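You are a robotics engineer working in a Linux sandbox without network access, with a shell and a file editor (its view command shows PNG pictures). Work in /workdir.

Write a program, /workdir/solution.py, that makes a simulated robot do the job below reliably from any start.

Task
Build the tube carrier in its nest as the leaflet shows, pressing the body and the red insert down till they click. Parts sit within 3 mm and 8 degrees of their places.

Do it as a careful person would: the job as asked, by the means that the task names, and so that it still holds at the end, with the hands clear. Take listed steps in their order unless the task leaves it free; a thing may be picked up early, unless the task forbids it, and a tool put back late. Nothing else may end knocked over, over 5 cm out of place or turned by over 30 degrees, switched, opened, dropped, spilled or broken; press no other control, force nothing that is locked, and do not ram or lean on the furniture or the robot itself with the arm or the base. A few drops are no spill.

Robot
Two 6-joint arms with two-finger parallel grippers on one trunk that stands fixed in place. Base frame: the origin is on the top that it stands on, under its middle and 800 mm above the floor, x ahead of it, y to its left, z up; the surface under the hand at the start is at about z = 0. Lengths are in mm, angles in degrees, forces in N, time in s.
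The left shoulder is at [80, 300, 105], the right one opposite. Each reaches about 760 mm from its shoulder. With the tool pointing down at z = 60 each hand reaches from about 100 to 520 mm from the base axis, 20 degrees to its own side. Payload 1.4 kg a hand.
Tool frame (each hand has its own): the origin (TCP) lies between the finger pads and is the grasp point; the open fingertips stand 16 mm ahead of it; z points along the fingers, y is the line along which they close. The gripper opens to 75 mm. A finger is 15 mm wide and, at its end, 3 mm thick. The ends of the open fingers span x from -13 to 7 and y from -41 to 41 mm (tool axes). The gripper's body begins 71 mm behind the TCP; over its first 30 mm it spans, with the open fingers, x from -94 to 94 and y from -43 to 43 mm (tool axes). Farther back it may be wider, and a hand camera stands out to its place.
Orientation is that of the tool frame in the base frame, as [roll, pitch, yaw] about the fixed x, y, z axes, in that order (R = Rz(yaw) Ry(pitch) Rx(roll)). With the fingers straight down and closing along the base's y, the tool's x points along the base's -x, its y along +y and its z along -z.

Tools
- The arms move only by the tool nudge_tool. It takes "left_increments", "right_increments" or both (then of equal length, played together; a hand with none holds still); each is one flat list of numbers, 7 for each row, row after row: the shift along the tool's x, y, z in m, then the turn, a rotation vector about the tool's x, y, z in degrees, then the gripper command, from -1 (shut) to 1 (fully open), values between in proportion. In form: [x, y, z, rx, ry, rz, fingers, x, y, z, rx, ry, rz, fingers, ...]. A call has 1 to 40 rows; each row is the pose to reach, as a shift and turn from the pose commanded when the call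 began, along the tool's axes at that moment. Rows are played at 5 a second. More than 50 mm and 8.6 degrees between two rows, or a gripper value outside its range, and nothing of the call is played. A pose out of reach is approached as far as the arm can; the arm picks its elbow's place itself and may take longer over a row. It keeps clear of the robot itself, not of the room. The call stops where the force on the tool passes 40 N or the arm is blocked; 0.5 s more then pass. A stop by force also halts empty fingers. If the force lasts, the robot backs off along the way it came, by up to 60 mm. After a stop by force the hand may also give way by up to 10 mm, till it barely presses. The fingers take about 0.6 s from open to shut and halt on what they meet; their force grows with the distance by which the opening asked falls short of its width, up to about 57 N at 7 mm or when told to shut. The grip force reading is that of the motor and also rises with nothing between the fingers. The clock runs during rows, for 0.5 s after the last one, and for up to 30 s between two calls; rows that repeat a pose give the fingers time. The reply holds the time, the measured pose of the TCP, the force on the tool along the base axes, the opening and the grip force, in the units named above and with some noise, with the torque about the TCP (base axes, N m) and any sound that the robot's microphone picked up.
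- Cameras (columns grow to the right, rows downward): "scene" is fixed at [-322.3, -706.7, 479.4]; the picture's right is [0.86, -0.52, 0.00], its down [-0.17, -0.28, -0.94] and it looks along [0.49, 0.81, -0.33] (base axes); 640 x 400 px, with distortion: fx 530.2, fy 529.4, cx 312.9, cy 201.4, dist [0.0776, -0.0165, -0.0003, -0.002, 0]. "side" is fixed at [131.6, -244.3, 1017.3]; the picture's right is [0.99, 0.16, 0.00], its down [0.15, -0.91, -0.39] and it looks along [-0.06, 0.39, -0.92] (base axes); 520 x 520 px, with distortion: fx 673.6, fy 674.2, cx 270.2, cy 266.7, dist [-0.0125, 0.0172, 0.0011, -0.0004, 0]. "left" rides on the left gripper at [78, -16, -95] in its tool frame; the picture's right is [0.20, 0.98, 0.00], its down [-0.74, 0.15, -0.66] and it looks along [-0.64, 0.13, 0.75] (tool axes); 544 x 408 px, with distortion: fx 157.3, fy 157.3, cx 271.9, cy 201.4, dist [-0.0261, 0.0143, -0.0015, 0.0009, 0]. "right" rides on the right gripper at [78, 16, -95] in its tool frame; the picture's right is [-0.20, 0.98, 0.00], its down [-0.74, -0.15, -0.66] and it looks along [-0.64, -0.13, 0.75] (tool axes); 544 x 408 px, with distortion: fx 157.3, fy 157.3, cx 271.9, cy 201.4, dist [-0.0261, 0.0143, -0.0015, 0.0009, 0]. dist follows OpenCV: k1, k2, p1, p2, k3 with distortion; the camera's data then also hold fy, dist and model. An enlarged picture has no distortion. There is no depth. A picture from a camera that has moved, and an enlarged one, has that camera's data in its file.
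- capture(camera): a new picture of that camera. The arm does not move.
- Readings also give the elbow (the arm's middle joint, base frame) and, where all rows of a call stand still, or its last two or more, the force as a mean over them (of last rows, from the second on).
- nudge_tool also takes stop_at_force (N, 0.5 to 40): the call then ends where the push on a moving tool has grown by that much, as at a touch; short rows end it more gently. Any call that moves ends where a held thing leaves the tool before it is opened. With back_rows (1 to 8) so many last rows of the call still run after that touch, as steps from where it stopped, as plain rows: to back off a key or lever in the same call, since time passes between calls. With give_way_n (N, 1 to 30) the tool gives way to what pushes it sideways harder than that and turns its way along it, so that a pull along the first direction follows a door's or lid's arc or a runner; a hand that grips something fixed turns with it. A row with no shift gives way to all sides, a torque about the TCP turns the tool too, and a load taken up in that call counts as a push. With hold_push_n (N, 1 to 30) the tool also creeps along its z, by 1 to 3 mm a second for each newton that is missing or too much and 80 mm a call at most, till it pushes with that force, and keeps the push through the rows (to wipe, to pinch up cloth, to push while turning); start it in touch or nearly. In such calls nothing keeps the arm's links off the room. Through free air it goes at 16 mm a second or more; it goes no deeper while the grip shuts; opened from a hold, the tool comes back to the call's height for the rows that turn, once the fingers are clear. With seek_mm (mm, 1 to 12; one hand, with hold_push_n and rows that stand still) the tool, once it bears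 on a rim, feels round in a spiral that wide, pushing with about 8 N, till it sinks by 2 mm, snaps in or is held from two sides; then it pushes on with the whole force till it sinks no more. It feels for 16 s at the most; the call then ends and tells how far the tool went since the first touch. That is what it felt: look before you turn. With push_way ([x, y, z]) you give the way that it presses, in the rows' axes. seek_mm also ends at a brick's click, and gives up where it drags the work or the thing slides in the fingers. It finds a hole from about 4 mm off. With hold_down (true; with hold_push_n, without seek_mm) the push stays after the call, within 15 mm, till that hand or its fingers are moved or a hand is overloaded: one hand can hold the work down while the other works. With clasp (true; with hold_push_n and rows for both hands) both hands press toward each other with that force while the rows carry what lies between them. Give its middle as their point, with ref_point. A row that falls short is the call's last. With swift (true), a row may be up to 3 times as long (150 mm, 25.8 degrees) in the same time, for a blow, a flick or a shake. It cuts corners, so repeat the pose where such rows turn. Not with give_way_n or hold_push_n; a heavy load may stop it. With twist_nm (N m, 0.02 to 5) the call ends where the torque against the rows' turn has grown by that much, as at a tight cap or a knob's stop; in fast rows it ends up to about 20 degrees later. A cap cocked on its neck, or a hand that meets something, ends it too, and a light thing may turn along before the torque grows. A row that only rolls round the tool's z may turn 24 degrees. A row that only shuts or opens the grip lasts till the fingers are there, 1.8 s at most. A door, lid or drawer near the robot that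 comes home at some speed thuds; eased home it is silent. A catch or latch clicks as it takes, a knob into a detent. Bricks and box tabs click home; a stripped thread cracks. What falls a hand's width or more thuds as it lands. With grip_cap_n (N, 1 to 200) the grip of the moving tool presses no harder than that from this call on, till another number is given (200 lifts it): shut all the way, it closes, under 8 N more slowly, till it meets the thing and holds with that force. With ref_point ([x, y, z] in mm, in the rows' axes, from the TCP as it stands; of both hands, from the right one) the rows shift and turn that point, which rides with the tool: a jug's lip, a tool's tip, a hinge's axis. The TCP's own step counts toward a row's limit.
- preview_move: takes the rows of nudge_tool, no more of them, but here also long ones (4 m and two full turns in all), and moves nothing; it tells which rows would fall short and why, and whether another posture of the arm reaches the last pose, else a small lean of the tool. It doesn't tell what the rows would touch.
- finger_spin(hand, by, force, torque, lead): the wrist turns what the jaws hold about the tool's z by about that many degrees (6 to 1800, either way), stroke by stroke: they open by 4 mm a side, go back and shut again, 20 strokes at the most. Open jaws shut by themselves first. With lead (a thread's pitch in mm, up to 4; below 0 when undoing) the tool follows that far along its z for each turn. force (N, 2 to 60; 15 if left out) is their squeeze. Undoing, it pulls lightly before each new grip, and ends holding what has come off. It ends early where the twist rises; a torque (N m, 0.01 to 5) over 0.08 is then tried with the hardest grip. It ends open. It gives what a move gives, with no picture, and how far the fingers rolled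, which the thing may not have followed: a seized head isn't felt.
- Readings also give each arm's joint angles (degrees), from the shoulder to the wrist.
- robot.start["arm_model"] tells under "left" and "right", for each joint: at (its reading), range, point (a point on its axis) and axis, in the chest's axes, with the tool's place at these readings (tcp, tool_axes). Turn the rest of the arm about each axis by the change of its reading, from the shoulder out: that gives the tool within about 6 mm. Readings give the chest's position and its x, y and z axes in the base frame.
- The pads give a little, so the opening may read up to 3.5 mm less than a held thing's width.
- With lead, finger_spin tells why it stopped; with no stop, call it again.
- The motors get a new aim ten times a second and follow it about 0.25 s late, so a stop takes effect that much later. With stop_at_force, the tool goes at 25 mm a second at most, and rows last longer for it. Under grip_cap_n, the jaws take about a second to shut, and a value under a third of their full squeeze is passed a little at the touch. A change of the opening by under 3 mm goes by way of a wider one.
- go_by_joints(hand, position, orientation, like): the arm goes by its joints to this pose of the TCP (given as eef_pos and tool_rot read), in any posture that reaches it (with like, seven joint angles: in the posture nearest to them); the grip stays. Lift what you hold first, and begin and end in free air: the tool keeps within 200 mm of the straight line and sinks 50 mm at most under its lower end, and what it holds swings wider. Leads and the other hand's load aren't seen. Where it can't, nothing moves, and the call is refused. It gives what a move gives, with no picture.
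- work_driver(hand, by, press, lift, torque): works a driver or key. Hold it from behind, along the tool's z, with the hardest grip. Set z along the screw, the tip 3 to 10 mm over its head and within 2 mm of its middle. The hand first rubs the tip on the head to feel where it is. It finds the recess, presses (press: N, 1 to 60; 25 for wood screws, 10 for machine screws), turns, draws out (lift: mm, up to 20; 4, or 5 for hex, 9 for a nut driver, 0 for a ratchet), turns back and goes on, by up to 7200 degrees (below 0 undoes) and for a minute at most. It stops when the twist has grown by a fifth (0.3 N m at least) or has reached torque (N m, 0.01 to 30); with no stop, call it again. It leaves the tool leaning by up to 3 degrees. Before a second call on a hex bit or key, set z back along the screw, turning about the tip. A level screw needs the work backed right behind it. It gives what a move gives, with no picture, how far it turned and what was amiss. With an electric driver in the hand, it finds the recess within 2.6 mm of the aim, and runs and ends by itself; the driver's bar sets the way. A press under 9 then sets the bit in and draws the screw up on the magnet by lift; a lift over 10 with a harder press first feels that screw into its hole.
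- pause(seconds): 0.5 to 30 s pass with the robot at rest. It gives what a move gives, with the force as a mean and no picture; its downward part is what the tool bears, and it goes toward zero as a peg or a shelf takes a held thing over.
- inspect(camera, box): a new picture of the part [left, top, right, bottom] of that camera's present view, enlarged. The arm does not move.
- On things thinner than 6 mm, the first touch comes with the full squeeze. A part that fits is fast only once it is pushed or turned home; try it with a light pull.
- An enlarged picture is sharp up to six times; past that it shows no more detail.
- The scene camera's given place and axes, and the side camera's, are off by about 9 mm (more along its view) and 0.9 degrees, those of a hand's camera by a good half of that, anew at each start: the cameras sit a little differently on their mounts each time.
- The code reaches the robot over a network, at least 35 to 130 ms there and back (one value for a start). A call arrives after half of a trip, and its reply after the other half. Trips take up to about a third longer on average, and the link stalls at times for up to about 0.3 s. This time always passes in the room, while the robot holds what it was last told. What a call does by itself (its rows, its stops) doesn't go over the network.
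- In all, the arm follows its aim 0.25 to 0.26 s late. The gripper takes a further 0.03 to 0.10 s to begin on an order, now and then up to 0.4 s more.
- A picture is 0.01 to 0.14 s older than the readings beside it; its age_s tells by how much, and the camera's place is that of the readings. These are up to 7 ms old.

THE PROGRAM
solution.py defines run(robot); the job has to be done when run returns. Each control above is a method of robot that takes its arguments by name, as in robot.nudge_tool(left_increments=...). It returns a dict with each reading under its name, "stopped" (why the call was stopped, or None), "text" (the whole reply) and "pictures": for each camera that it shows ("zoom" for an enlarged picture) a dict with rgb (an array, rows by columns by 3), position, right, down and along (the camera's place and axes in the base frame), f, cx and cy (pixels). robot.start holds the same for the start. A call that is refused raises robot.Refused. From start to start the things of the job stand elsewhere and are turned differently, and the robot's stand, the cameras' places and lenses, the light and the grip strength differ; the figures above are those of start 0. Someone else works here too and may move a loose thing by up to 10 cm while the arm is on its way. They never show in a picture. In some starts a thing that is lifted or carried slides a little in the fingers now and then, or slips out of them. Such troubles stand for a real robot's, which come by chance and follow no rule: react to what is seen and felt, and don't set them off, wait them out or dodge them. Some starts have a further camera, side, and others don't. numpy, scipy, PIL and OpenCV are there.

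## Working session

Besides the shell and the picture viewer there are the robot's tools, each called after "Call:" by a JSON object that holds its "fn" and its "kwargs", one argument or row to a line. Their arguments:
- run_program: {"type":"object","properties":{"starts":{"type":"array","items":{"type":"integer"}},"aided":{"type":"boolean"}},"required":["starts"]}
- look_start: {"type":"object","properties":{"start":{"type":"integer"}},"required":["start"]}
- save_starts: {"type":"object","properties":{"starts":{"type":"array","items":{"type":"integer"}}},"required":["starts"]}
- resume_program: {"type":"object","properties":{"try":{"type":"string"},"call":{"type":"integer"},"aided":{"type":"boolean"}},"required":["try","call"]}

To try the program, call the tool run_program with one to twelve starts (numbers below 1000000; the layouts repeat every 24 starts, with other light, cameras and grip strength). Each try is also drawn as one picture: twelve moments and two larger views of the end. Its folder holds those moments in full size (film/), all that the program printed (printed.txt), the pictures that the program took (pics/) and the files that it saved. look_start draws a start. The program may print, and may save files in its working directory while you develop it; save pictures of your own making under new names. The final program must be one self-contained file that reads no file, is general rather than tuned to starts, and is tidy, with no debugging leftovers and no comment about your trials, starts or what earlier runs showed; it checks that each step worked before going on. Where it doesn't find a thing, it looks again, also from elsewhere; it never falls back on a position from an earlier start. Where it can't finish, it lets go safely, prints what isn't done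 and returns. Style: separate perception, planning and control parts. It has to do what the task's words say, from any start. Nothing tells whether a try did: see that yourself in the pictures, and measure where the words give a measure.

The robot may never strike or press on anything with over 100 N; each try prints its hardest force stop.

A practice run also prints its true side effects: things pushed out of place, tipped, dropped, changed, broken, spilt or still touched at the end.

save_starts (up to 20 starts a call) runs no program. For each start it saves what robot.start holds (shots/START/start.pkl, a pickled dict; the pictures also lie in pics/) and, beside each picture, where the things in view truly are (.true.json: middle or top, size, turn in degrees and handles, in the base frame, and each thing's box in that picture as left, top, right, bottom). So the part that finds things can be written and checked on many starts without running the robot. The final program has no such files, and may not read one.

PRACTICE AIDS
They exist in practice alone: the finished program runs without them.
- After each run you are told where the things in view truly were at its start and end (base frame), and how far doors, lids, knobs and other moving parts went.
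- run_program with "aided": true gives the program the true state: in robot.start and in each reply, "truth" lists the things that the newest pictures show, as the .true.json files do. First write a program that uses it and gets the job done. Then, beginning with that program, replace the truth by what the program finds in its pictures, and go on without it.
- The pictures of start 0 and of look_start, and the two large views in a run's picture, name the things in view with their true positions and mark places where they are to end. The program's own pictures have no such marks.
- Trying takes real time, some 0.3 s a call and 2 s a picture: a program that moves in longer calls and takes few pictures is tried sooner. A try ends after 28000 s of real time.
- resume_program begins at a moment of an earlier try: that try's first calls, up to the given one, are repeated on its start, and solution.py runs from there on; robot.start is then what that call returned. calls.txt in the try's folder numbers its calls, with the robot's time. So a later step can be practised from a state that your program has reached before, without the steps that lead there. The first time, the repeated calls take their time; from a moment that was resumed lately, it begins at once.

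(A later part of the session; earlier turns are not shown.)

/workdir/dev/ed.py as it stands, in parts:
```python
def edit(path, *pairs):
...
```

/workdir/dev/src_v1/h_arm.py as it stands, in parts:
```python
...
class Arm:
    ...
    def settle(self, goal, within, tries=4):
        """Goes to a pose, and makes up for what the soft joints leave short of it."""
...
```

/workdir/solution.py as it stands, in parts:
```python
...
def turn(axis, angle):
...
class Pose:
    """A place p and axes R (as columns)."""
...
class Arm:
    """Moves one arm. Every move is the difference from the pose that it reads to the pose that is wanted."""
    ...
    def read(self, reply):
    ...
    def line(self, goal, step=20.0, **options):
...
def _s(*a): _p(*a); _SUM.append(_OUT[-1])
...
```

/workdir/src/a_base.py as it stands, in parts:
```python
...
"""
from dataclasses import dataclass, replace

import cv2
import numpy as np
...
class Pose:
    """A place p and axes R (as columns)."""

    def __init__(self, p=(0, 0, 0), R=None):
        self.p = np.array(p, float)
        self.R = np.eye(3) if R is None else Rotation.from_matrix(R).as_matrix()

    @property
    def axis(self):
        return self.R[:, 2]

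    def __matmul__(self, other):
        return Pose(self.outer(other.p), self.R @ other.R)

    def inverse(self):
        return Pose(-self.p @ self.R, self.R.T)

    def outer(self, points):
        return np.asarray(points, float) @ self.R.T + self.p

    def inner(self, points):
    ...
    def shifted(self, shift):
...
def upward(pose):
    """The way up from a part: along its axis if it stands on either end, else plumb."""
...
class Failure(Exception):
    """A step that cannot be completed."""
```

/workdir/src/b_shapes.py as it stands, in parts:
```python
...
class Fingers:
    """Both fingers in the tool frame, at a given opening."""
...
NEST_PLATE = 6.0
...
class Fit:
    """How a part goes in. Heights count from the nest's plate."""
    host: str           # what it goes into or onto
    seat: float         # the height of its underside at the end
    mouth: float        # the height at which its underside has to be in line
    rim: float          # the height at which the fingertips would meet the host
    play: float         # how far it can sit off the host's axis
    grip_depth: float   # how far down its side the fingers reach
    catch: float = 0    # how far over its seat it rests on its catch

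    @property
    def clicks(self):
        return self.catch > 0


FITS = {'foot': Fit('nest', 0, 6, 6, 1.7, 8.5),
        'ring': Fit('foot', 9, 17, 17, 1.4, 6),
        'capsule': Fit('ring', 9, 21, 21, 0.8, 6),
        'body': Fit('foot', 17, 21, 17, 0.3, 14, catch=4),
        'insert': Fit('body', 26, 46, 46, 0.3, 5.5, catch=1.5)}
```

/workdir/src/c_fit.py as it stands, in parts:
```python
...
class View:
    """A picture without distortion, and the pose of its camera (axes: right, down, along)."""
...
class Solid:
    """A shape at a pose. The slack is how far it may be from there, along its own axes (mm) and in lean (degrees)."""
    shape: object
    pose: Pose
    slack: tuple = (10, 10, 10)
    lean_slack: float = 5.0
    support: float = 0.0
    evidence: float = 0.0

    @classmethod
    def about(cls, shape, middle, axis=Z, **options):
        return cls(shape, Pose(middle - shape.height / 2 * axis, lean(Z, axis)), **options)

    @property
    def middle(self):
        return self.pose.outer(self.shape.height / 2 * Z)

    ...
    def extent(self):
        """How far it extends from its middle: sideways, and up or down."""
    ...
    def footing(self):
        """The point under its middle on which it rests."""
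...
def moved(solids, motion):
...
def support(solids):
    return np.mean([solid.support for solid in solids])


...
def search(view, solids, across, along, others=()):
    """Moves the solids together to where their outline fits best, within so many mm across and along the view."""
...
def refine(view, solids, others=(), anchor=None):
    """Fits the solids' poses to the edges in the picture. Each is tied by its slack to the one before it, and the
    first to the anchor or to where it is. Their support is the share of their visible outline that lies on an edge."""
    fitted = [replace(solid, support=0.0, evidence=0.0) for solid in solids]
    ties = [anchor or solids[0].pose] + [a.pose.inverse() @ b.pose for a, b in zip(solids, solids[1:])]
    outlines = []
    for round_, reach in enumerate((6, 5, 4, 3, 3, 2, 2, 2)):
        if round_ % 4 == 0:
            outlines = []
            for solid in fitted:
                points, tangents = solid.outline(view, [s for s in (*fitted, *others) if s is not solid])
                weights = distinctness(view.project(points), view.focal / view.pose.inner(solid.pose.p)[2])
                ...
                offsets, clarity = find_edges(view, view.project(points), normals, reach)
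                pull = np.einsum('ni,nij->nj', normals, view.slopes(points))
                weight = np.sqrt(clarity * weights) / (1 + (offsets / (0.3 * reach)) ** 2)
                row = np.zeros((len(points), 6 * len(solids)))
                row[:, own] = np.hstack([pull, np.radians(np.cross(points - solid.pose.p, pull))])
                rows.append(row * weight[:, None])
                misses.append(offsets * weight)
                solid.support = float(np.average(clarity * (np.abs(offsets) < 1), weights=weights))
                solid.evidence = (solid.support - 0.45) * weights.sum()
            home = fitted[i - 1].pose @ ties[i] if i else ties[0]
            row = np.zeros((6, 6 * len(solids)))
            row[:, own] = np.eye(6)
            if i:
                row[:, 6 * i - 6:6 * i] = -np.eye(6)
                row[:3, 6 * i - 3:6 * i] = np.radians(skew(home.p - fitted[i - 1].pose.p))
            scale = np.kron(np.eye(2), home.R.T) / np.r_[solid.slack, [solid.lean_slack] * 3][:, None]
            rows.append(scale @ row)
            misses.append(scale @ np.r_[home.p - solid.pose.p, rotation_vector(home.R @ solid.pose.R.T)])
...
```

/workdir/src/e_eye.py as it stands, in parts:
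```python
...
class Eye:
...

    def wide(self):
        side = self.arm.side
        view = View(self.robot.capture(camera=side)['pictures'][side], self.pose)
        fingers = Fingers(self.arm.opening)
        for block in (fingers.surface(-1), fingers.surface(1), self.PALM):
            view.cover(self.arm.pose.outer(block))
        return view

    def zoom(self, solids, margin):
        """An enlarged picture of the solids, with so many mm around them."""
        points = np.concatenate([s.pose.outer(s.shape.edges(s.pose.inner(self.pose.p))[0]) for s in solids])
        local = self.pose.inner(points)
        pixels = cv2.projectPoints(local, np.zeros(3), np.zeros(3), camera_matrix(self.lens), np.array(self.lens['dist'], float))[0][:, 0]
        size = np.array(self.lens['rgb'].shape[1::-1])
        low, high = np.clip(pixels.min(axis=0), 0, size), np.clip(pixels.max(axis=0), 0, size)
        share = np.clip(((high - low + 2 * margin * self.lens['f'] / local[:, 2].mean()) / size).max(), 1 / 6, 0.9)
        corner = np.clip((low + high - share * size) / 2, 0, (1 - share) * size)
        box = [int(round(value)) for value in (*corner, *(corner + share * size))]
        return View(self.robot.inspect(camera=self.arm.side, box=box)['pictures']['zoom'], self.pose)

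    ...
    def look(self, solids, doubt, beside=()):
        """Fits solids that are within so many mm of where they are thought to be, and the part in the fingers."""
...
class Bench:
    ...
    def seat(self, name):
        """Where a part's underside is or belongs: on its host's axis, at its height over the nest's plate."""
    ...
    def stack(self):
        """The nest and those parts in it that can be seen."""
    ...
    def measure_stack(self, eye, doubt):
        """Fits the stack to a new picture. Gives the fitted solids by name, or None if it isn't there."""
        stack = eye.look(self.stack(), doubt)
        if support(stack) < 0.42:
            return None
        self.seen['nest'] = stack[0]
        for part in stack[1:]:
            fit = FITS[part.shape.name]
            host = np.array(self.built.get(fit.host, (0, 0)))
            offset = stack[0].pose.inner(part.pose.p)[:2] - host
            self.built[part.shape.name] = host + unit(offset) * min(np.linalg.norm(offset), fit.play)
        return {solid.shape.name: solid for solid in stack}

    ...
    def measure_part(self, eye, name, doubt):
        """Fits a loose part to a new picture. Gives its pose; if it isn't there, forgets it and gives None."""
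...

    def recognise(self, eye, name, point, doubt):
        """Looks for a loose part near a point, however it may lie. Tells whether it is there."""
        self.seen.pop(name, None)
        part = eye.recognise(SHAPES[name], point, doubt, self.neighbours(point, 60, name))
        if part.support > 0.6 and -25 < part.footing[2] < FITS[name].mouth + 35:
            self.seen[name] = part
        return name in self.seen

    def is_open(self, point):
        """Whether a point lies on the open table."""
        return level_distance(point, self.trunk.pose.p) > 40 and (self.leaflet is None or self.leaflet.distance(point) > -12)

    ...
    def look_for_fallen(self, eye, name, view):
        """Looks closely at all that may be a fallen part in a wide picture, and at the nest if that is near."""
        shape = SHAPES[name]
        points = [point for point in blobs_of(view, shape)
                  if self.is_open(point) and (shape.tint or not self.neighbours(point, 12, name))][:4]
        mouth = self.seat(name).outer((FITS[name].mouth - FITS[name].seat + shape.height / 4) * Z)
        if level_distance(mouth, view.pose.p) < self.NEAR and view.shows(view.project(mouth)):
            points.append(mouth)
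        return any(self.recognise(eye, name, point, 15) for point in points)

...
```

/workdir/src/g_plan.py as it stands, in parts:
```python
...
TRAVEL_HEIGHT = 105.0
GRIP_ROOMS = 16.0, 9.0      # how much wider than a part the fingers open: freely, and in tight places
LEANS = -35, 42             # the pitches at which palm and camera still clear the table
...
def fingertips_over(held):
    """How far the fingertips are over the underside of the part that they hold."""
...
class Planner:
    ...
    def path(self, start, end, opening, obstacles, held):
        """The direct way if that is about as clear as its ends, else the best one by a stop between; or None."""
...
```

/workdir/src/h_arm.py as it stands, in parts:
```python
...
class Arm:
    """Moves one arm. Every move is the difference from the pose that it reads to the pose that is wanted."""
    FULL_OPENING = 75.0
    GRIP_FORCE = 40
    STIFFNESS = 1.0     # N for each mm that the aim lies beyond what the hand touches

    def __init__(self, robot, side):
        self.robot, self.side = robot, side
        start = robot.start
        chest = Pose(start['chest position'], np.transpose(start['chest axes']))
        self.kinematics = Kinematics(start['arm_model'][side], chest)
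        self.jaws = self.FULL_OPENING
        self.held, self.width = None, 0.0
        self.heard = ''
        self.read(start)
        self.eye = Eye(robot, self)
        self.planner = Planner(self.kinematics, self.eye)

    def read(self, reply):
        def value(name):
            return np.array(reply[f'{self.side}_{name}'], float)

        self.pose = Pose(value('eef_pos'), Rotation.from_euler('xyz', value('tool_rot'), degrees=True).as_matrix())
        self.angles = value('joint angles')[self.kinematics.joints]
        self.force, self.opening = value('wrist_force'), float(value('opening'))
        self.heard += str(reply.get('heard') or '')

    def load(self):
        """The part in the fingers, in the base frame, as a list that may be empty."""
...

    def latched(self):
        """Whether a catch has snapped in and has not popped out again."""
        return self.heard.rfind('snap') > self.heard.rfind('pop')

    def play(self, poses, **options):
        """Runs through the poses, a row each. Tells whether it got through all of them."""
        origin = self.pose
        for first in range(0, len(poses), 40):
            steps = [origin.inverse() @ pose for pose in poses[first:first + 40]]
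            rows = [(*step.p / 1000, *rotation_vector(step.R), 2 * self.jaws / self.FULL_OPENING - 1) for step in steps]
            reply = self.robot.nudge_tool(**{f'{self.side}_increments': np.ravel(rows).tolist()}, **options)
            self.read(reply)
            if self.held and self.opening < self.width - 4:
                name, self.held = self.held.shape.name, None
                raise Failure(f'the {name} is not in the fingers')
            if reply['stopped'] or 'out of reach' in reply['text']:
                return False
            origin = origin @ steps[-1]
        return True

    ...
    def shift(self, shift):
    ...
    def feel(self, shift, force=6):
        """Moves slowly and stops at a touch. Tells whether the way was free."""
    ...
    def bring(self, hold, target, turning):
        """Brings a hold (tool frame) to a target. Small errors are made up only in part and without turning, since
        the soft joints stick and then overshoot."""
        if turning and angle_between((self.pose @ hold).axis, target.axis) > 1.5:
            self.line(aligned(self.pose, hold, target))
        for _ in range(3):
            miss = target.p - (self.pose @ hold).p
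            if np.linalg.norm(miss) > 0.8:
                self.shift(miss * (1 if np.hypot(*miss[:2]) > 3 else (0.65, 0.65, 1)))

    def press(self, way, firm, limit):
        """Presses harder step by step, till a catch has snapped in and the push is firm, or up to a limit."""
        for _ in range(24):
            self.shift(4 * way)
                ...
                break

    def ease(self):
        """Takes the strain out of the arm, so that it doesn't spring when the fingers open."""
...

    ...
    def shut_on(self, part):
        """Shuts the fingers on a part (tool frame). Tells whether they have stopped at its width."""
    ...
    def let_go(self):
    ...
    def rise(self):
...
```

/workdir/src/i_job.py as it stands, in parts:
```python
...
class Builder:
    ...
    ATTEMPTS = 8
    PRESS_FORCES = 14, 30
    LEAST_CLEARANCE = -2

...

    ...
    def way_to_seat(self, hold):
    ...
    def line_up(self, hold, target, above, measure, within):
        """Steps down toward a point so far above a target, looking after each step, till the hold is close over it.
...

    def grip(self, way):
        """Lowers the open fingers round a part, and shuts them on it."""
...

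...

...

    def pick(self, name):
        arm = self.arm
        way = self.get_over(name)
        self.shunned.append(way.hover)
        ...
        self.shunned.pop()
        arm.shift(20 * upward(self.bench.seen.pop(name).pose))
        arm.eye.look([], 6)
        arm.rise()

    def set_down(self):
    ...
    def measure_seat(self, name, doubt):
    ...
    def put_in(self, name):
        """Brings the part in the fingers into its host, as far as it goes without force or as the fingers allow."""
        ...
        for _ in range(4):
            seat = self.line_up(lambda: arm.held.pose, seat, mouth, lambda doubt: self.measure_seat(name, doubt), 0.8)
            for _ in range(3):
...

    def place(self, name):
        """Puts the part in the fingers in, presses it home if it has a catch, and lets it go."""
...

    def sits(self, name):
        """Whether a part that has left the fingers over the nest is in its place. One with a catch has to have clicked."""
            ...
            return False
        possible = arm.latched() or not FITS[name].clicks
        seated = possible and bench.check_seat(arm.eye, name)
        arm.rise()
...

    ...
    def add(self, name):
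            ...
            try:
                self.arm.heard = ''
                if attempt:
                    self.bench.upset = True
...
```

```bash
cd /workdir; sed -n 375,560p runs/019_start15/trace.txt | python -c "
import sys,re
for l in sys.stdin:
    if 'truth' in l:
        m=re.search(r'capsule\[[^\]]*\]',l); t=m[0] if m else ''
        if t and t!=globals().get('last'): print('        ',t)
        last=t or globals().get('last')
    elif not re.match(r'== (find|survey)',l) and 'mount' not in l: print(l.rstrip()[:200])
"
```

```text
         capsule[314.0, 129.0, 22.0]
  #160 look  || held capsule p[ 0.4  0.3 21.4] lean[ 0.2 -0.3] sup 0.66
   #161 t172 l n4 d[  0.1   2.5 -67.8] g0  -> p[315.7 130.9 105.4] F[-0.4  0.  -0.6] op10.5
         capsule[316.0, 128.0, 90.0]
== place capsule #161 t172
   #162 t176 l n19 d[ 20.7 129.3   5. ] g0  -> p[219.7 151.8 106.6] F[-0.8  0.4 -0.4] op0.1 {'stopped': 'stopped in row 16 (left hand): the held thing left the tool; the commanded pose is now the meas
         capsule[245.0, 47.0, 6.0]
#162 !! place: the capsule is not in the fingers
== recover  #162 t176
   #163 t178 l n2 d[ 0.  0. -0.] g22  -> p[219.2 151.5 106.7] F[-0.3  0.  -0.3] op22.1
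         capsule[252.0, 38.0, 6.0]
  #164 look nest p[183.5 161.7  11.2] lean[ 2.2 -2.2] sup 0.87 | foot [ 0.5 -0.8  0. ] 0.90 | ring [ 0.2 -1.1  9. ] 0.89 | capsule [ 0.2 -1.3  9. ] 0.23
#164 check_seat capsule False
  #165 look nest p[183.3 161.6  11.5] lean[ 2.9 -1.5] sup 0.88 | foot [ 0.3 -0.8  0. ] 0.93 | ring [ 0.  -1.3  9. ] 0.86 | capsule [ 0.3 -1.1  9. ] 0.26
#165 check_seat capsule False
== fetch capsule #165 t178
== pick capsule #165 t178
== get_over capsule #165 t178
  #167 identify [('capsule', 0.86)] [245.  48.   0.] -> None
  #168 recognise near [246.   46.    4.7] -> capsule p[239.7  45.2   8.1] lean[43.  37.3] sup 0.69 axis [7.5 6.5 1.1] mid [244.2  49.1   8.8] ev 3
  way [312.2 -55.6 105.  -83.4 -35. ] clear 37 merit 12 open 28
   #169 t195 l n26 d[-48.5 -99.4   0.7] g28  -> p[237.1  43.9 104.4] F[-0.6  1.3  0.1] op28.2
  #171 recognise near [244.2  49.1   8.8] -> capsule p[257.6  41.7  17.2] lean[46.  33.8] sup 0.89 axis [8.  5.9 0.8] mid [262.4  45.2  17.7] ev 6
  #172 identify [('body', 0.97), ('foot', 0.96), ('nest', 0.65)] [312.  84.   0.] -> body p[306.3  84.5  12.4] lean[ 0.8 -3.5] sup 0.98
  refreshed trunk trunk p[0. 0. 0.] lean[0. 0.] sup 0.00 clutter [] leaflet [412.4 278.4  11.3]
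  way [325.1 -53.5 105.   89.8  42. ] clear 40 merit 12 open 28
   #173 t202 l n1 d[ 8.4 14.8  4.9] g28  -> p[254.2  36.5 103.3] F[ 1.1 -2.4  0.1] op28.2
== grip  #173 t202
  #174 look capsule p[258.4  42.5  15.5] lean[46.  33.9] sup 0.85 in tool [-44.8  -1.9  75.9]
   #175 t203 l n3 d[-23.8  -2.   38.6] g28  -> p[254.7  39.2  61.8] F[-0.4 -0.7  0.4] op28.2
   #176 t204 l n1 d[-1.7 -0.4  3.3] g28  -> p[254.2  40.1  58. ] F[-0.6  0.   0. ] op28.2
  #177 look capsule p[259.1  40.1  15.7] lean[46.  33.9] sup 0.57 in tool [-21.    2.7  36.9]
   #178 t205 l n1 d[-7.5  1.8 10.3] g28  -> p[255.3  38.9  45.9] F[-0.7 -1.7 -0.3] op28.2
   #179 t206 l n1 d[-0.7  0.8  0.3] g28  -> p[254.9  38.9  44.8] F[ 0.1 -0.1 -0.2] op28.2
   #180 t207 l n1 d[ 0.1  1.  -0.5] g28  -> p[255.3  39.   44.9] F[ 0.   0.2 -0.1] op28.2
  #181 look capsule p[259.   38.8  15.1] lean[46. 34.] sup 0.66 in tool [-14.7   2.4  26. ]
   #182 t208 l n1 d[-2.3  1.5  1.7] g28  -> p[255.1  38.6  42.1] F[-0.1  1.3  0.5] op28.2
   #183 t209 l n1 d[-0.5  1.4 -0.5] g28  -> p[255.8  36.5  42.5] F[ 0.2  0.5 -0.5] op28.2
  #184 look capsule p[258.5  39.5  21.9] lean[46. 34.] sup 0.77 in tool [-8.6 -0.8 19.2]
   #185 t211 l n5 d[-5.2 -0.8  6.8] g28 feel -> p[255.8  34.2  36.1] F[-0.4  0.4  0.3] op28.2
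   #186 t212 l n1 d[-0.7 -1.8  2.2] g28  -> p[255.4  36.7  33. ] F[-0.7 -0.1  0.1] op28.2
   #187 t212 l n1 d[ 0.5 -0.3 -0.8] g28  -> p[255.   36.9  32.9] F[0.2 0.5 0.1] op28.2
   #188 t213 l n1 d[ 0.6 -0.  -0.8] g28  -> p[255.3  37.   32.8] F[ 0.  -0.1  0.2] op28.2
  #189 look capsule p[258.2  38.9  21.6] lean[46. 34.] sup 0.75 in tool [-3.5  0.2 11.2]
   #190 t214 l n1 d[-0.1  0.2 -1.2] g28 feel -> p[254.8  37.2  33. ] F[-0.2 -0.3 -0.8] op28.2
   #191 t215 l n1 d[ 0.1  0.4 -0.7] g28  -> p[254.9  37.9  33.2] F[0.1 0.  0.1] op28.2
   #192 t216 l n1 d[-0.3  0.8 -0.8] g28  -> p[255.1  36.   35.1] F[-0.6  0.9  0.7] op28.2
   #193 t217 l n1 d[-0.8 -0.3  1.1] g28  -> p[254.8  35.8  35. ] F[ 1.1  0.1 -0.8] op28.2
  #194 look capsule p[258.3  36.9  15.5] lean[46.1 33.9] sup 0.71 in tool [-8.3  1.2 18. ]
   #195 t219 l n4 d[-4.9  1.2  5.6] g28 feel -> p[254.6  33.7  28. ] F[0.1 0.6 0.3] op28.2
   #196 t220 l n1 d[ 0.1 -0.3  0.6] g28  -> p[254.9  33.9  28.1] F[ 0.  -0.1  0.2] op28.2
  #197 look capsule p[258.4  36.9  14.8] lean[46.1 33.8] sup 0.76 in tool [-3.9 -0.4 13.5]
   #198 t222 l n2 d[0. 0. 0.] g0  -> p[255.   34.6  26.8] F[-0.6  1.1 -0.4] op10.5
         capsule[252.0, 38.0, 7.0]
  shut True op 10.5 want 11.8 upright pitch 58
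   #199 t222 l n1 d[ 11.5  -0.1 -16.3] g0  -> p[254.9  36.5  42.9] F[ 0.1 -0.1  0.1] op10.5
         capsule[252.0, 40.0, 22.0]
  #200 look  || held capsule p[ 6.1 -0.  19.7] lean[-48.7  -0. ] sup 0.55
   #201 t224 l n4 d[ 36.   -1.  -50.6] g0  -> p[254.8  37.  105.5] F[ 0.4  1.2 -0.8] op10.5
         capsule[251.0, 40.0, 85.0]
== set_down  #201 t224
   #202 t232 l n28 d[ 169.1 -193.6  124.9] g0  -> p[310.8 314.1 105.6] F[-0.1  0.7  0.3] op3.4
         capsule[244.0, 275.0, 10.0]
#202 !! set_down: the capsule is not in the fingers
== recover  #202 t232
   #203 t233 l n2 d[0. 0. 0.] g22  -> p[310.8 313.9 105.7] F[ 0.5 -0.8  0.2] op22.2
         capsule[226.0, 263.0, 6.0]
== fetch capsule #203 t233
== pick capsule #203 t233
== get_over capsule #203 t233
   #205 t236 l n8 d[ 40.3 -41.9 -61.6] g75  -> p[241.  268.8 122.5] F[-1.1  1.6  0.1] op74.8
  #207 identify [('capsule', 0.88)] [220. 270.   0.] -> capsule p[221.2 270.4   2.1] lean[ 3.4 -1.9] sup 0.80
  way [164.9 -10.4 105.  110.1   2.4] clear 28 merit 15 open 28
   #208 t244 l n19 d[18.6 -1.9 17.5] g28  -> p[225.2 271.5 106.4] F[ 1.3 -0.1  0.7] op28.2
  #210 look nest p[171.7 151.2   8.3] lean[ 2.9 -0.2] sup 0.59 | foot [ 0.4 -0.8  0. ] 0.71 | ring [ 0.3 -1.3  9. ] 0.91
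  #211 recognise near [221.5 270.2   8.1] -> capsule p[218.9 263.7  -8.1] lean[-0.7  6. ] sup 0.85 axis [-0.1  1.   9.9] mid [218.8 264.3  -2.2] ev 7
  #212 identify [('insert', 0.97), ('ring', 0.96), ('body', 0.89), ('capsule', 0.8), ('foot', 0.73)] [253. 214.   0.] -> insert p[250.7 215.1   0.8] lean[ 2.7 -0.7] sup 0.96
  refreshed trunk trunk p[0. 0. 0.] lean[0. 0.] sup 0.00 clutter [] leaflet [412.4 278.4  11.3]
  way [162.4 -12.  105.   39.2  -2.1] clear 24 merit 16 open 28
   #213 t252 l n4 d[3.9 7.1 1.6] g28  -> p[216.6 266.  104.9] F[-0.5 -0.2  0.4] op28.2
== grip  #213 t252
  #214 look capsule p[220.6 261.7  -4.3] lean[-0.7  6. ] sup 0.66 in tool [ -7.1  -0.9 109.1]
   #215 t254 l n4 d[-7.8 -0.9 61.1] g28  -> p[221.  268.6  44.4] F[0.2 0.3 0. ] op28.2
   #216 t255 l n1 d[1.  0.4 1.1] g28  -> p[220.2 267.6  42.8] F[0.  0.5 0.5] op28.2
  #217 look capsule p[222.1 260.4  -3.7] lean[-0.7  7. ] sup 0.62 in tool [ 2.1 -1.7 47. ]
   #218 t256 l n1 d[ 1.3 -1.7 12. ] g28  -> p[220.8 264.6  31.2] F[0.6 0.  1.3] op28.2
   #219 t257 l n1 d[-0.2 -0.6  0.1] g28  -> p[221.1 264.6  30.7] F[0.2 0.2 0.8] op28.2
  #220 look capsule p[222.8 260.6  -3.6] lean[-0.7  8. ] sup 0.63 in tool [ 0.2 -1.4 34.5]
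   #221 t258 l n1 d[-0.5 -0.8  2. ] g28  -> p[223.3 263.7  29.2] F[0.  1.5 0. ] op28.2
   #222 t259 l n1 d[-0.6  0.7  0.5] g28  -> p[222.8 264.5  28.6] F[ 0.3 -0.3  0.2] op28.2
  #223 look capsule p[223.  261.1  -3.3] lean[0.2 8.2] sup 0.66 in tool [ 0.1  0.2 32.1]
   #224 t261 l n6 d[-0.4  0.2 10.1] g28 feel -> p[222.6 263.8  18.2] F[-1.   0.1  0.5] op28.2
  #225 look capsule p[223.3 260.5  -2.9] lean[0.2 8.5] sup 0.67 in tool [ 1.  -0.6 21.3]
   #226 t263 l n2 d[0. 0. 0.] g0  -> p[222.2 262.8  18.1] F[ 0.1 -1.   0.4] op10.7
         capsule[225.0, 263.0, 7.0]
  shut True op 10.7 want 11.8 upright pitch 3
   #227 t264 l n2 d[ -1.   -0.1 -20. ] g0  -> p[220.7 265.2  36.9] F[ 0.6  0.5 -1.5] op10.7
         capsule[223.0, 265.0, 25.0]
  #228 look  || held capsule p[ 0.5  0.2 20.2] lean[-2.8  1.7] sup 0.64
   #229 t266 l n4 d[  6.8  -2.  -67.7] g0  -> p[220.6 265.8 104.1] F[-0.7  0.  -0.1] op10.7
         capsule[223.0, 266.0, 93.0]
== place capsule #229 t266
   #230 t272 l n27 d[122.8  21.5  10.8] g0  -> p[174.7 150.7 106. ] F[-0.8  0.  -0.3] op10.7
         capsule[166.0, 144.0, 91.0]
== put_in capsule #230 t272
  #231 look nest p[190.4 160.6  10.1] lean[ 1.  -1.4] sup 0.92 | foot [ 0.5 -1.   0. ] 0.87 | ring [ 0.3 -1.4  9. ] 0.73 || held capsule p[-1.5  0.8 23.5] lean[-4.3  1. ] sup 0.70 at [-16.1 -10.3  72.
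   #232 t275 l n2 d[ 8.8 17.4 31. ] g0  -> p[190.3 159.3  75.5] F[-0.6 -1.3  0.4] op10.7
         capsule[182.0, 153.0, 61.0]
   #233 t276 l n1 d[0.8 0.2 1. ] g0  -> p[190.8 160.1  75.1] F[-0.4  0.  -0.5] op10.7
         capsule[182.0, 153.0, 60.0]
  #234 look nest p[190.  160.4   9.7] lean[ 0.8 -1.6] sup 0.81 | foot [ 0.5 -0.9  0. ] 0.92 | ring [ 0.4 -1.3  9. ] 0.73 || held capsule p[-0.9  0.8 22.7] lean[-3.7  0.4] sup 0.70 at [ 1.  -0.9 42.8] 
   #235 t279 l n1 d[ 0.6 -0.4 14.7] g0  -> p[189.2 160.5  59.3] F[ 0.1  0.1 -0.5] op10.7
         capsule[181.0, 154.0, 44.0]
   #236 t280 l n1 d[-0.4  0.5 -1. ] g0  -> p[189.5 161.   59.4] F[-0.9  0.7  0.6] op10.7
         capsule[181.0, 155.0, 44.0]
```

```bash
cd /workdir; cat > dev/raw.py <<'EOF'
import numpy as np
def run(robot):
    def go(dz, g=-1):
        r = robot.nudge_tool(left_increments=[0, 0, dz / 1000, 0, 0, 0, g], grip_cap_n=40)
        print(dz, r['left_eef_pos'], r['left_wrist_force'], r['left_moment'], r.get('heard') or '', [t['centre'][2] for t in r['truth'] if t['name'].split()[-1] in ('foot', 'body', 'insert')])
        return r
    r = go(-28)
    for lift in (2.5, 2.5, 2.5, 2.5):
        pass
    for lift in (4, 6, 8):
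        go(-lift)
        for i in range(9):
            r = go(4)
            if r.get('heard') or r['left_wrist_force'][2] > 22: break
        go(-r['left_wrist_force'][2])
        if r.get('heard'): break
    go(-5)
EOF
cp dev/raw.py solution.py
```

```text
(no output)
```

Call:
{"fn": "resume_program", "kwargs": {
  "try": "019_start15",
  "call": 363,
  "aided": true
}}

```text
start 15: the program ran to its end; ended at 454 s after 32 calls; force stops 0; side effects: nc body is still touched; nc insert is still touched; picture: runs/024_start15/film.png
truly, at the start (base frame, mm): ribbed carrier foot middle [289.0, 200.0, 9.0], turned -156.0 degrees; brass ballast ring middle [165.0, 242.0, 6.0], turned 101.0 degrees; blue chip capsule middle [315.0, 129.0, 6.0], turned 68.0 degrees; numbered carrier body middle [294.0, 80.0, 15.0], turned -175.0 degrees; red funnel insert middle [272.0, 139.0, 14.0], turned 42.0 degrees; blue plug middle [377.0, -293.0, 7.0], turned -90.0 degrees; red plug middle [377.0, -227.0, 7.0], turned -90.0 degrees; carrier leaflet middle [471.0, 269.0, 133.0], turned -83.0 degrees; red plug middle [377.0, -163.0, 7.0], turned -90.0 degrees; red lead middle [250.0, -195.0, 3.0]; green plug middle [377.0, -97.0, 7.0], turned -90.0 degrees; green plug middle [377.0, -33.0, 7.0], turned -90.0 degrees; green lead middle [250.0, -65.0, 3.0]
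truly, at the end (base frame, mm): ribbed carrier foot middle [177.0, 155.0, 24.0], turned 88.0 degrees; brass ballast ring middle [177.0, 155.0, 30.0], turned 38.0 degrees; blue chip capsule middle [110.0, 76.0, 6.0], turned -136.0 degrees; numbered carrier body middle [178.0, 154.0, 47.0], turned 152.0 degrees; red funnel insert middle [179.0, 154.0, 55.0], turned 44.0 degrees; blue plug middle [377.0, -293.0, 7.0], turned -90.0 degrees; red plug middle [377.0, -227.0, 7.0], turned -90.0 degrees; red plug middle [377.0, -163.0, 7.0], turned -90.0 degrees; red lead middle [250.0, -195.0, 3.0]; green plug middle [377.0, -97.0, 7.0], turned -90.0 degrees; green lead middle [250.0, -65.0, 3.0]; green plug middle [377.0, -33.0, 7.0], turned -90.0 degrees; carrier leaflet middle [471.0, 269.0, 133.0], turned -83.0 degrees
0, 48.0, 56.0]
-4 [181.0, 161.8, 85.1] [-1.3, 0.3, -2.0] [0.0, 0.0, 0.01]  [29.0, 52.0, 60.0]
4 [182.3, 160.2, 83.7] [-0.9, 0.3, -0.7] [0.0, 0.04, 0.0]  [27.0, 50.0, 59.0]
4 [181.9, 160.7, 80.2] [-0.2, -1.0, 0.3] [0.01, 0.03, -0.01]  [24.0, 47.0, 55.0]
4 [181.7, 160.7, 76.1] [1.4, 0.2, 1.6] [-0.01, -0.01, -0.01]  [20.0, 43.0, 51.0]
4 [181.8, 160.5, 75.9] [1.1, -0.4, 4.8] [0.04, -0.01, 0.01]  [20.0, 43.0, 51.0]
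4 [181.4, 160.5, 75.7] [0.5, 0.2, 8.2] [0.1, 0.02, -0.01]  [20.0, 43.0, 51.0]
4 [181.6, 161.1, 75.6] [0.5, -0.1, 12.5] [0.1, 0.06, 0.0]  [20.0, 43.0, 51.0]
4 [181.5, 161.1, 75.5] [2.2, -0.5, 15.8] [0.14, 0.0, -0.03]  [20.0, 43.0, 51.0]
4 [181.8, 161.2, 75.3] [2.2, 0.6, 20.0] [0.16, -0.03, 0.02]  [20.0, 43.0, 51.0]
4 [181.2, 161.2, 75.2] [2.2, 0.1, 22.9] [0.21, 0.0, 0.0]  [20.0, 43.0, 51.0]
-22.9 [179.8, 162.0, 76.5] [0.5, 1.3, 3.2] [0.0, -0.01, -0.01]  [20.0, 43.0, 52.0]
-6 [180.6, 161.8, 81.0] [-0.1, 0.4, -1.0] [-0.02, 0.0, -0.03]  [24.0, 47.0, 56.0]
4 [182.0, 160.2, 78.1] [-0.4, 0.1, -1.3] [-0.01, -0.04, 0.0]  [22.0, 45.0, 53.0]
4 [182.1, 161.3, 76.0] [-0.4, -1.1, 4.2] [0.02, 0.01, 0.04]  [20.0, 43.0, 51.0]
4 [181.5, 161.0, 76.1] [0.8, -1.2, 5.5] [0.04, 0.01, 0.0]  [20.0, 43.0, 51.0]
4 [181.3, 160.9, 75.9] [1.7, -0.4, 10.8] [0.09, -0.04, 0.0]  [20.0, 43.0, 51.0]
4 [181.3, 160.7, 75.6] [1.9, 0.3, 16.2] [0.15, 0.01, 0.03]  [20.0, 43.0, 51.0]
4 [181.6, 160.9, 75.3] [1.7, -0.2, 19.1] [0.18, 0.01, -0.01]  [20.0, 43.0, 51.0]
4 [181.4, 161.0, 75.2] [1.7, -0.2, 21.9] [0.21, -0.03, -0.01]  [20.0, 43.0, 51.0]
4 [181.0, 161.0, 74.3] [0.8, 0.4, 25.0] [0.3, 0.02, 0.01]  [20.0, 43.0, 51.0]
-25.0 [181.1, 162.4, 76.4] [-0.8, 0.0, 1.1] [-0.01, -0.02, 0.01]  [20.0, 43.0, 52.0]
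-8 [181.0, 161.3, 81.1] [-0.2, 0.2, -0.7] [-0.04, 0.02, 0.03]  [24.0, 47.0, 56.0]
4 [182.4, 160.2, 78.7] [-0.6, 0.8, 0.2] [0.01, 0.03, 0.0]  [22.0, 45.0, 54.0]
4 [182.3, 160.0, 76.0] [0.5, 0.2, 3.3] [0.02, -0.04, 0.0]  [20.0, 43.0, 51.0]
4 [182.7, 160.3, 75.9] [1.1, -0.7, 5.3] [0.06, 0.02, 0.04]  [20.0, 43.0, 51.0]
4 [182.3, 160.3, 75.7] [1.2, -0.2, 9.5] [0.14, 0.0, -0.02]  [20.0, 43.0, 51.0]
4 [182.3, 160.2, 75.5] [0.4, -0.6, 14.4] [0.16, 0.0, -0.03]  [20.0, 43.0, 51.0]
4 [182.1, 159.9, 75.3] [1.8, -0.7, 15.8] [0.16, -0.02, -0.04]  [20.0, 43.0, 51.0]
4 [182.1, 160.3, 75.1] [2.0, -0.7, 23.5] [0.22, 0.02, -0.01]  [19.0, 43.0, 51.0]
-23.5 [179.0, 164.4, 77.4] [-1.3, 0.3, -1.8] [-0.01, 0.01, 0.04]  [21.0, 44.0, 52.0]
-5 [181.2, 162.0, 80.5] [-1.7, 0.3, -1.3] [0.03, 0.0, 0.05]  [24.0, 47.0, 55.0]
```

```bash
cd /workdir; export OMP_NUM_THREADS=1; (python dev/an22.py 018_start14 a > dev/o1.txt &  python dev/an22.py 018_start7 b > dev/o2.txt; wait); cat dev/o1.txt dev/o2.txt | cut -c1-120; cat dev/ed.py
```

```text
49 foot true tilt 20 158.0 | fit tilt 20 az -150 sup 0.90 ev 84 [-0.08 -0.37  3.77] 9.6s
53 foot true tilt 20 158.0 | fit tilt 20 az -150 sup 0.95 ev 80 [-2.07 -1.2   3.58] 9.6s
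57 foot true tilt 20 158.0 | fit tilt 20 az -151 sup 0.83 ev 74 [ 2.04 -3.46  4.64] 9.3s
93 ring true tilt 90 -69.0 | fit tilt 90 az 18 sup 0.83 ev 17 [-2.01 -1.18  1.66] 6.6s
97 ring true tilt 90 -69.0 | fit tilt 90 az 19 sup 0.83 ev 21 [-2.85 -2.27  1.18] 8.0s
101 ring true tilt 90 -69.0 | fit tilt 90 az 18 sup 0.78 ev 9 [ 1.45 -3.28  2.68] 6.5s
146 capsule true tilt 90 -49.0 | fit tilt 89 az 39 sup 0.76 ev 5 [ 1.21 -3.    2.49] 2.8s
150 capsule true tilt 90 -49.0 | fit tilt 90 az 39 sup 0.83 ev 6 [-2.03 -4.47  4.12] 2.8s
154 capsule true tilt 90 -49.0 | fit tilt 88 az 40 sup 0.81 ev 7 [ 3.06 -6.31  3.88] 3.0s
188 body true tilt 90 -76.0 | fit tilt 90 az -169 sup 0.94 ev 60 [-2.15 -1.78  2.03] 5.7s
192 body true tilt 90 -76.0 | fit tilt 90 az -169 sup 0.97 ev 84 [-4.12 -3.19  1.52] 6.8s
196 body true tilt 90 -76.0 | fit tilt 92 az -168 sup 0.48 ev 2 [  8.98 -17.55 -12.74] 7.1s
231 insert true tilt 180 4.0 | fit tilt 179 az 77 sup 0.88 ev 30 [-0.46  3.56  3.78] 9.5s
235 insert true tilt 180 4.0 | fit tilt 179 az 106 sup 0.91 ev 36 [-0.77  0.22  3.24] 7.7s
239 insert true tilt 180 4.0 | fit tilt 180 az 30 sup 0.87 ev 33 [4.07 3.57 3.78] 8.7s
52 foot true tilt 180 -173.0 | fit tilt 179 az -82 sup 0.84 ev 29 [-7.32 -1.86  0.48] 10.9s
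56 foot true tilt 180 -173.0 | fit tilt 178 az -32 sup 0.80 ev 26 [-3.06 -4.3   2.79] 8.5s
60 foot true tilt 180 -173.0 | fit tilt 179 az -77 sup 0.89 ev 31 [-6.79  2.8   0.97] 9.5s
103 ring true tilt 90 70.0 | fit tilt 91 az 166 sup 0.83 ev 17 [-2.99 -1.29  0.95] 8.0s
107 ring true tilt 90 70.0 | fit tilt 89 az -14 sup 0.73 ev 7 [ 3.9  -0.36  1.77] 7.7s
111 ring true tilt 90 70.0 | fit tilt 91 az 166 sup 0.85 ev 10 [-4.45  2.92  2.08] 7.1s
150 capsule true tilt 90 162.0 | fit tilt 92 az 78 sup 0.72 ev 4 [-8.96 11.24  0.6 ] 2.4s
154 capsule true tilt 90 162.0 | fit tilt 92 az 77 sup 0.80 ev 6 [-0.79 10.09  0.06] 2.4s
158 capsule true tilt 90 162.0 | fit tilt 94 az 76 sup 0.77 ev 8 [-11.14  14.92   5.5 ] 3.8s
196 body true tilt 0 7.0 | fit tilt 1 az 139 sup 0.89 ev 67 [-1.21  2.76  2.18] 6.4s
200 body true tilt 0 7.0 | fit tilt 1 az 153 sup 0.89 ev 83 [5.73 2.22 2.86] 6.8s
204 body true tilt 0 7.0 | fit tilt 1 az 130 sup 0.90 ev 74 [-1.5   7.22  2.73] 6.1s
def edit(path, *pairs):
    s = open(path).read()
    for a, b in pairs:
        if isinstance(a, tuple):
            i = s.index(a[0]); j = s.index(a[1], i) if a[1] else len(s); s = s[:i] + b + s[j:]
        else:
            assert s.count(a) == 1, (path, a, s.count(a)); s = s.replace(a, b)
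    open(path, 'w').write(s)
```

```bash
cd /workdir; python - <<'EOF'
import sys; sys.path.insert(0,'dev')
from ed import edit
edit('src/c_fit.py',
 ("""    \"\"\"A shape at a pose. The slack is how far it may be from there, along its own axes (mm) and in lean (degrees).\"\"\"
""", """    \"\"\"A shape at a pose. The slack is how far it may be from there, along its own axes (mm) and in lean (degrees).
    After a fit it tells how much of its outline was visible, and as its support the share of that on an edge.\"\"\"
"""),
 ("    evidence: float = 0.0\n", "    visible: float = 0.0\n"),
 ("""    @property
    def middle(self):""", """    @property
    def evidence(self):
        return (self.support - 0.45) * self.visible

    @property
    def middle(self):"""),
 ("    return np.mean([solid.support for solid in solids])", "    return np.average([solid.support for solid in solids], weights=[solid.visible + 1e-6 for solid in solids])"),
 ("""first to the anchor or to where it is. Their support is the share of their visible outline that lies on an edge.\"\"\"
    fitted = [replace(solid, support=0.0, evidence=0.0) for solid in solids]""", """first to the anchor or to where it is.\"\"\"
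    fitted = [replace(solid, support=0.0, visible=0.0) for solid in solids]"""),
 ("                solid.evidence = (solid.support - 0.45) * weights.sum()\n", "                solid.visible = weights.sum()\n"))
edit('src/e_eye.py',
 ("""    def wide(self):
        side = self.arm.side
        view = View(self.robot.capture(camera=side)['pictures'][side], self.pose)
""", """    def view(self, reply, picture):
        self.arm.listen(reply)
        return View(reply['pictures'][picture], self.pose)

    def wide(self):
        view = self.view(self.robot.capture(camera=self.arm.side), self.arm.side)
"""),
 ("return View(self.robot.inspect(camera=self.arm.side, box=box)['pictures']['zoom'], self.pose)", "return self.view(self.robot.inspect(camera=self.arm.side, box=box), 'zoom')"),
 ("        if support(stack) < 0.42:\n", "        if support(stack) < 0.55 or abs(stack[0].pose.p[2] - NEST_PLATE) > 20:\n"),
 ("        if part.support > 0.6 and -25 < part.footing[2] < FITS[name].mouth + 35:\n",
  "        if part.support > 0.6 and part.evidence > part.shape.radius ** 2 / 24 and -25 < part.footing[2] < FITS[name].mouth + 35:\n"),
 ("            points.append(mouth)\n", "            points.insert(0, mouth)\n"),
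 ("""    def recognise(self, eye, name, point, doubt):""", """    def settle(self, eye, name, level):
        \"\"\"Slides a loose part along the line of sight till it rests on a level that has been felt.\"\"\"
        part = self.seen[name]
        ray = part.middle - eye.pose.p
        self.seen[name] = replace(part, pose=part.pose.shifted(ray * np.clip(level - part.footing[2], -8, 8) / ray[2]))
        return self.seen[name].pose

    def recognise(self, eye, name, point, doubt):"""),
 ("""    def is_open(self, point):""", """    def is_in_host(self, part):
        \"\"\"Whether a part is in its host, at its place or not much higher.\"\"\"
        x, y, z = self.seat(part.shape.name).inner(part.pose.p)
        return np.hypot(x, y) < 4 and abs(z) < 7 and part.pose.axis[2] > 0.98

    def is_open(self, point):"""))
edit('src/b_shapes.py',
 ("""    catch: float = 0    # how far over its seat it rests on its catch

    @property
    def clicks(self):
        return self.catch > 0
""", """    catch: float = 0    # how far over its seat it rests on its catch
    clicks: int = 0     # how many catches hold in the carrier once its own has clicked
"""), ("catch=4)", "catch=4, clicks=1)"), ("catch=1.5)", "catch=1.5, clicks=2)"))
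edit('src/g_plan.py',
 ("GRIP_ROOMS = 16.0, 9.0      # how much wider than a part the fingers open: freely, and in tight places",
  "GRIP_ROOMS = 16, 9, 37      # how much wider than a part the fingers open: freely, in tight places, and astride"))
edit('src/h_arm.py',
 ("        self.heard = ''\n", "        self.catches = 0\n"),
 ("""        self.heard += str(reply.get('heard') or '')
""", """        self.listen(reply)

    def listen(self, reply):
        \"\"\"Counts the catches that have snapped in and have not popped out again.\"\"\"
        sounds = str(reply.get('heard') or '')
        self.catches = max(0, self.catches + sounds.count('snap') - sounds.count('pop'))
"""),
 (("    def latched(self):", "    def play("), ""),
 (("    def press(self, way", "    def ease("), """    def press(self, way, catches):
        \"\"\"Presses harder step by step till so many catches hold, and no longer, since bending pops them out again.\"\"\"
        for _ in range(16):
            if self.catches >= catches or -self.force @ way > self.PRESS_LIMIT:
                break
            self.shift(4 * way)
        self.ease()
        return self.catches >= catches

"""),
 ("    GRIP_FORCE = 40\n", "    GRIP_FORCE, PRESS_LIMIT = 40, 28\n"),
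 ("""            if np.linalg.norm(miss) > 0.8:
                self.shift(miss * (1 if np.hypot(*miss[:2]) > 3 else (0.65, 0.65, 1)))
""", """            if np.linalg.norm(miss) > 0.8:
                self.shift(miss * (1 if np.hypot(*miss[:2]) > 3 else (0.65, 0.65, 1)))
        if np.linalg.norm(target.p - (self.pose @ hold).p) > 8:
            raise Failure('the hand does not get there')
"""))
edit('src/i_job.py',
 ("    PRESS_FORCES = 14, 30\n", ""),
 (("    def grip(self, way):", "    def pick("), '''    def measure_part(self, name, doubt):
        pose = self.bench.measure_part(self.arm.eye, name, doubt)
        if pose is None:
            raise Failure(f'the {name} has moved')
        return pose

    def lower_by_sight(self, name, hold, target):
        arm = self.arm
        for _ in range(3):
            if not arm.feel(target.p - (arm.pose @ hold).p):
                if np.linalg.norm(self.measure_part(name, 3).p - (arm.pose @ hold).p) > 3.5:
                    raise Failure(f'the fingers met something at the {name}')
                return
            arm.bring(hold, target, turning=False)
            target = self.measure_part(name, 3)
            if np.all(np.abs(arm.pose.inner(target.p) - hold.p) < (1.5, 2, 1)):
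                return

    def lower_by_touch(self, name, hold, target):
        """Feels for the table beside a part that is so low that sight alone would miss it."""
        arm = self.arm
        arm.feel(target.p - (arm.pose @ hold).p - 12 * Z)
        arm.ease()
        level = arm.pose.outer(Fingers.CORNERS)[:, 2].min()
        arm.shift(1.5 * Z)
        self.measure_part(name, 3)
        arm.shift((self.bench.settle(arm.eye, name, level).p - (arm.pose @ hold).p) * (1, 1, 0))

    def grip(self, way):
        """Lowers the open fingers round a part, and shuts them on it."""
        arm, hold, name = self.arm, way.hold.pose, way.hold.shape.name
        part = self.bench.seen[name]
        tips = min((way.pose.outer(Fingers.CORNERS) - part.footing) @ upward(part.pose))
        target = self.line_up(lambda: hold, self.measure_part(name, 15), 2 * part.extent[1] - tips, partial(self.measure_part, name), 1.5)
        (self.lower_by_touch if tips < 5 else self.lower_by_sight)(name, hold, target)
        if not arm.shut_on(moved([self.bench.seen[name]], arm.pose.inverse())[0]):
            raise Failure(f'the fingers missed the {name}')

'''),
 ("""    def pick(self, name):
""", """    def pick(self, name):
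        \"\"\"Grips a part and lifts it, unless it is in its host already.\"\"\"
"""),
 ("""        arm.shift(20 * upward(self.bench.seen.pop(name).pose))
        arm.eye.look([], 6)
        arm.rise()
""", """        part = self.bench.seen.pop(name)
        if not self.bench.is_in_host(part):
            arm.shift(20 * upward(part.pose))
            arm.eye.look([], 6)
            arm.rise()
"""),
 ("lambda doubt: self.measure_seat(name, doubt)", "partial(self.measure_seat, name)"),
 (("    def place(self, name):", "    def sits("), '''    def click_in(self, name):
        """Presses a part down till it clicks. A catch that has popped out takes again only after a lift."""
        arm, up = self.arm, self.bench.seat(name).axis
        for attempt in range(3):
            if attempt:
                arm.shift((4 + 1.5 * attempt) * up)
            if arm.press(-up, FITS[name].clicks):
                return

    def place(self, name):
        """Puts the part in the fingers in, presses it home if it has a catch, and lets it go."""
        arm, fit = self.arm, FITS[name]
        if not self.bench.is_in_host(arm.load()[0]):
            way = self.way_to_seat(arm.held)
            self.shunned.append(way.hover)
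            self.go(way.hover)
            self.put_in(name)
            self.shunned.pop()
        if fit.clicks and fingertips_over(arm.held) > fit.rim - fit.seat + 0.5:
            self.click_in(name)
        arm.let_go()
        arm.shift(30 * self.bench.seat(name).axis)

'''),
 ("        possible = arm.latched() or not FITS[name].clicks\n", "        possible = arm.catches >= FITS[name].clicks\n"),
 ("                self.arm.heard = ''\n", ""))
edit('src/a_base.py', ("from dataclasses import dataclass, replace\n", "from dataclasses import dataclass, replace\nfrom functools import partial\n"))
EOF
python dev/names.py; grep -n "is_in_host\|depth = " src/*.py
```

```text
src/c_fit.py:160:    ray, depth = unit(middle - view.pose.p), view.pose.inner(middle)[2]
src/e_eye.py:172:    def is_in_host(self, part):
src/i_job.py:176:        if not self.bench.is_in_host(part):
src/i_job.py:240:        if not self.bench.is_in_host(arm.load()[0]):Traceback (most recent call last):
  File "/workdir/dev/names.py", line 3, in <module>
    t = ast.parse(open(sys.argv[1]).read())
                       ~~~~~~~~^^^
IndexError: list index out of range
```

```bash
cd /workdir; python - <<'EOF'
import sys; sys.path.insert(0,'dev')
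from ed import edit
edit('src/e_eye.py', (("    def is_in_host(self, part):", "    def is_open("), '''    def is_on_catch(self, part):
        """Whether a part with a catch is so far in that it only needs pressing."""
        x, y, z = self.seat(part.shape.name).inner(part.pose.p)
        return FITS[part.shape.name].clicks > 0 and np.hypot(x, y) < 4 and abs(z) < 7 and part.pose.axis[2] > 0.98

'''))
s=open('src/i_job.py').read().replace('is_in_host','is_on_catch').replace("unless it is in its host already","unless it only needs pressing"); open('src/i_job.py','w').write(s)
EOF
cat > dev/pop.py <<'EOF'
_press = Arm.press; _popped = []
def _sab_press(self, way, catches):
    ok = _press(self, way, catches)
    if ok and catches == 2 and not _popped:
        _popped.append(1)
        self.shift(10 * way)
        for i in range(12):
            self.line(Pose(self.pose.p, turn(X, 0.7) @ self.pose.R))
            if self.catches < 2: break
        _s('SABOTAGE pop after', i, self.catches)
        self.line(Pose(self.pose.p, turn(X, -0.7 * (i + 1)) @ self.pose.R))
        self.ease()
        return self.catches >= 2
    return ok
Arm.press = _sab_press
EOF
dev/mk.sh final; python dev/names.py solution.py; dev/mk.sh dev/pop.py
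```

```text
1617 solution.py
undefined: set()
unused: ['run']
1728 solution.py
```

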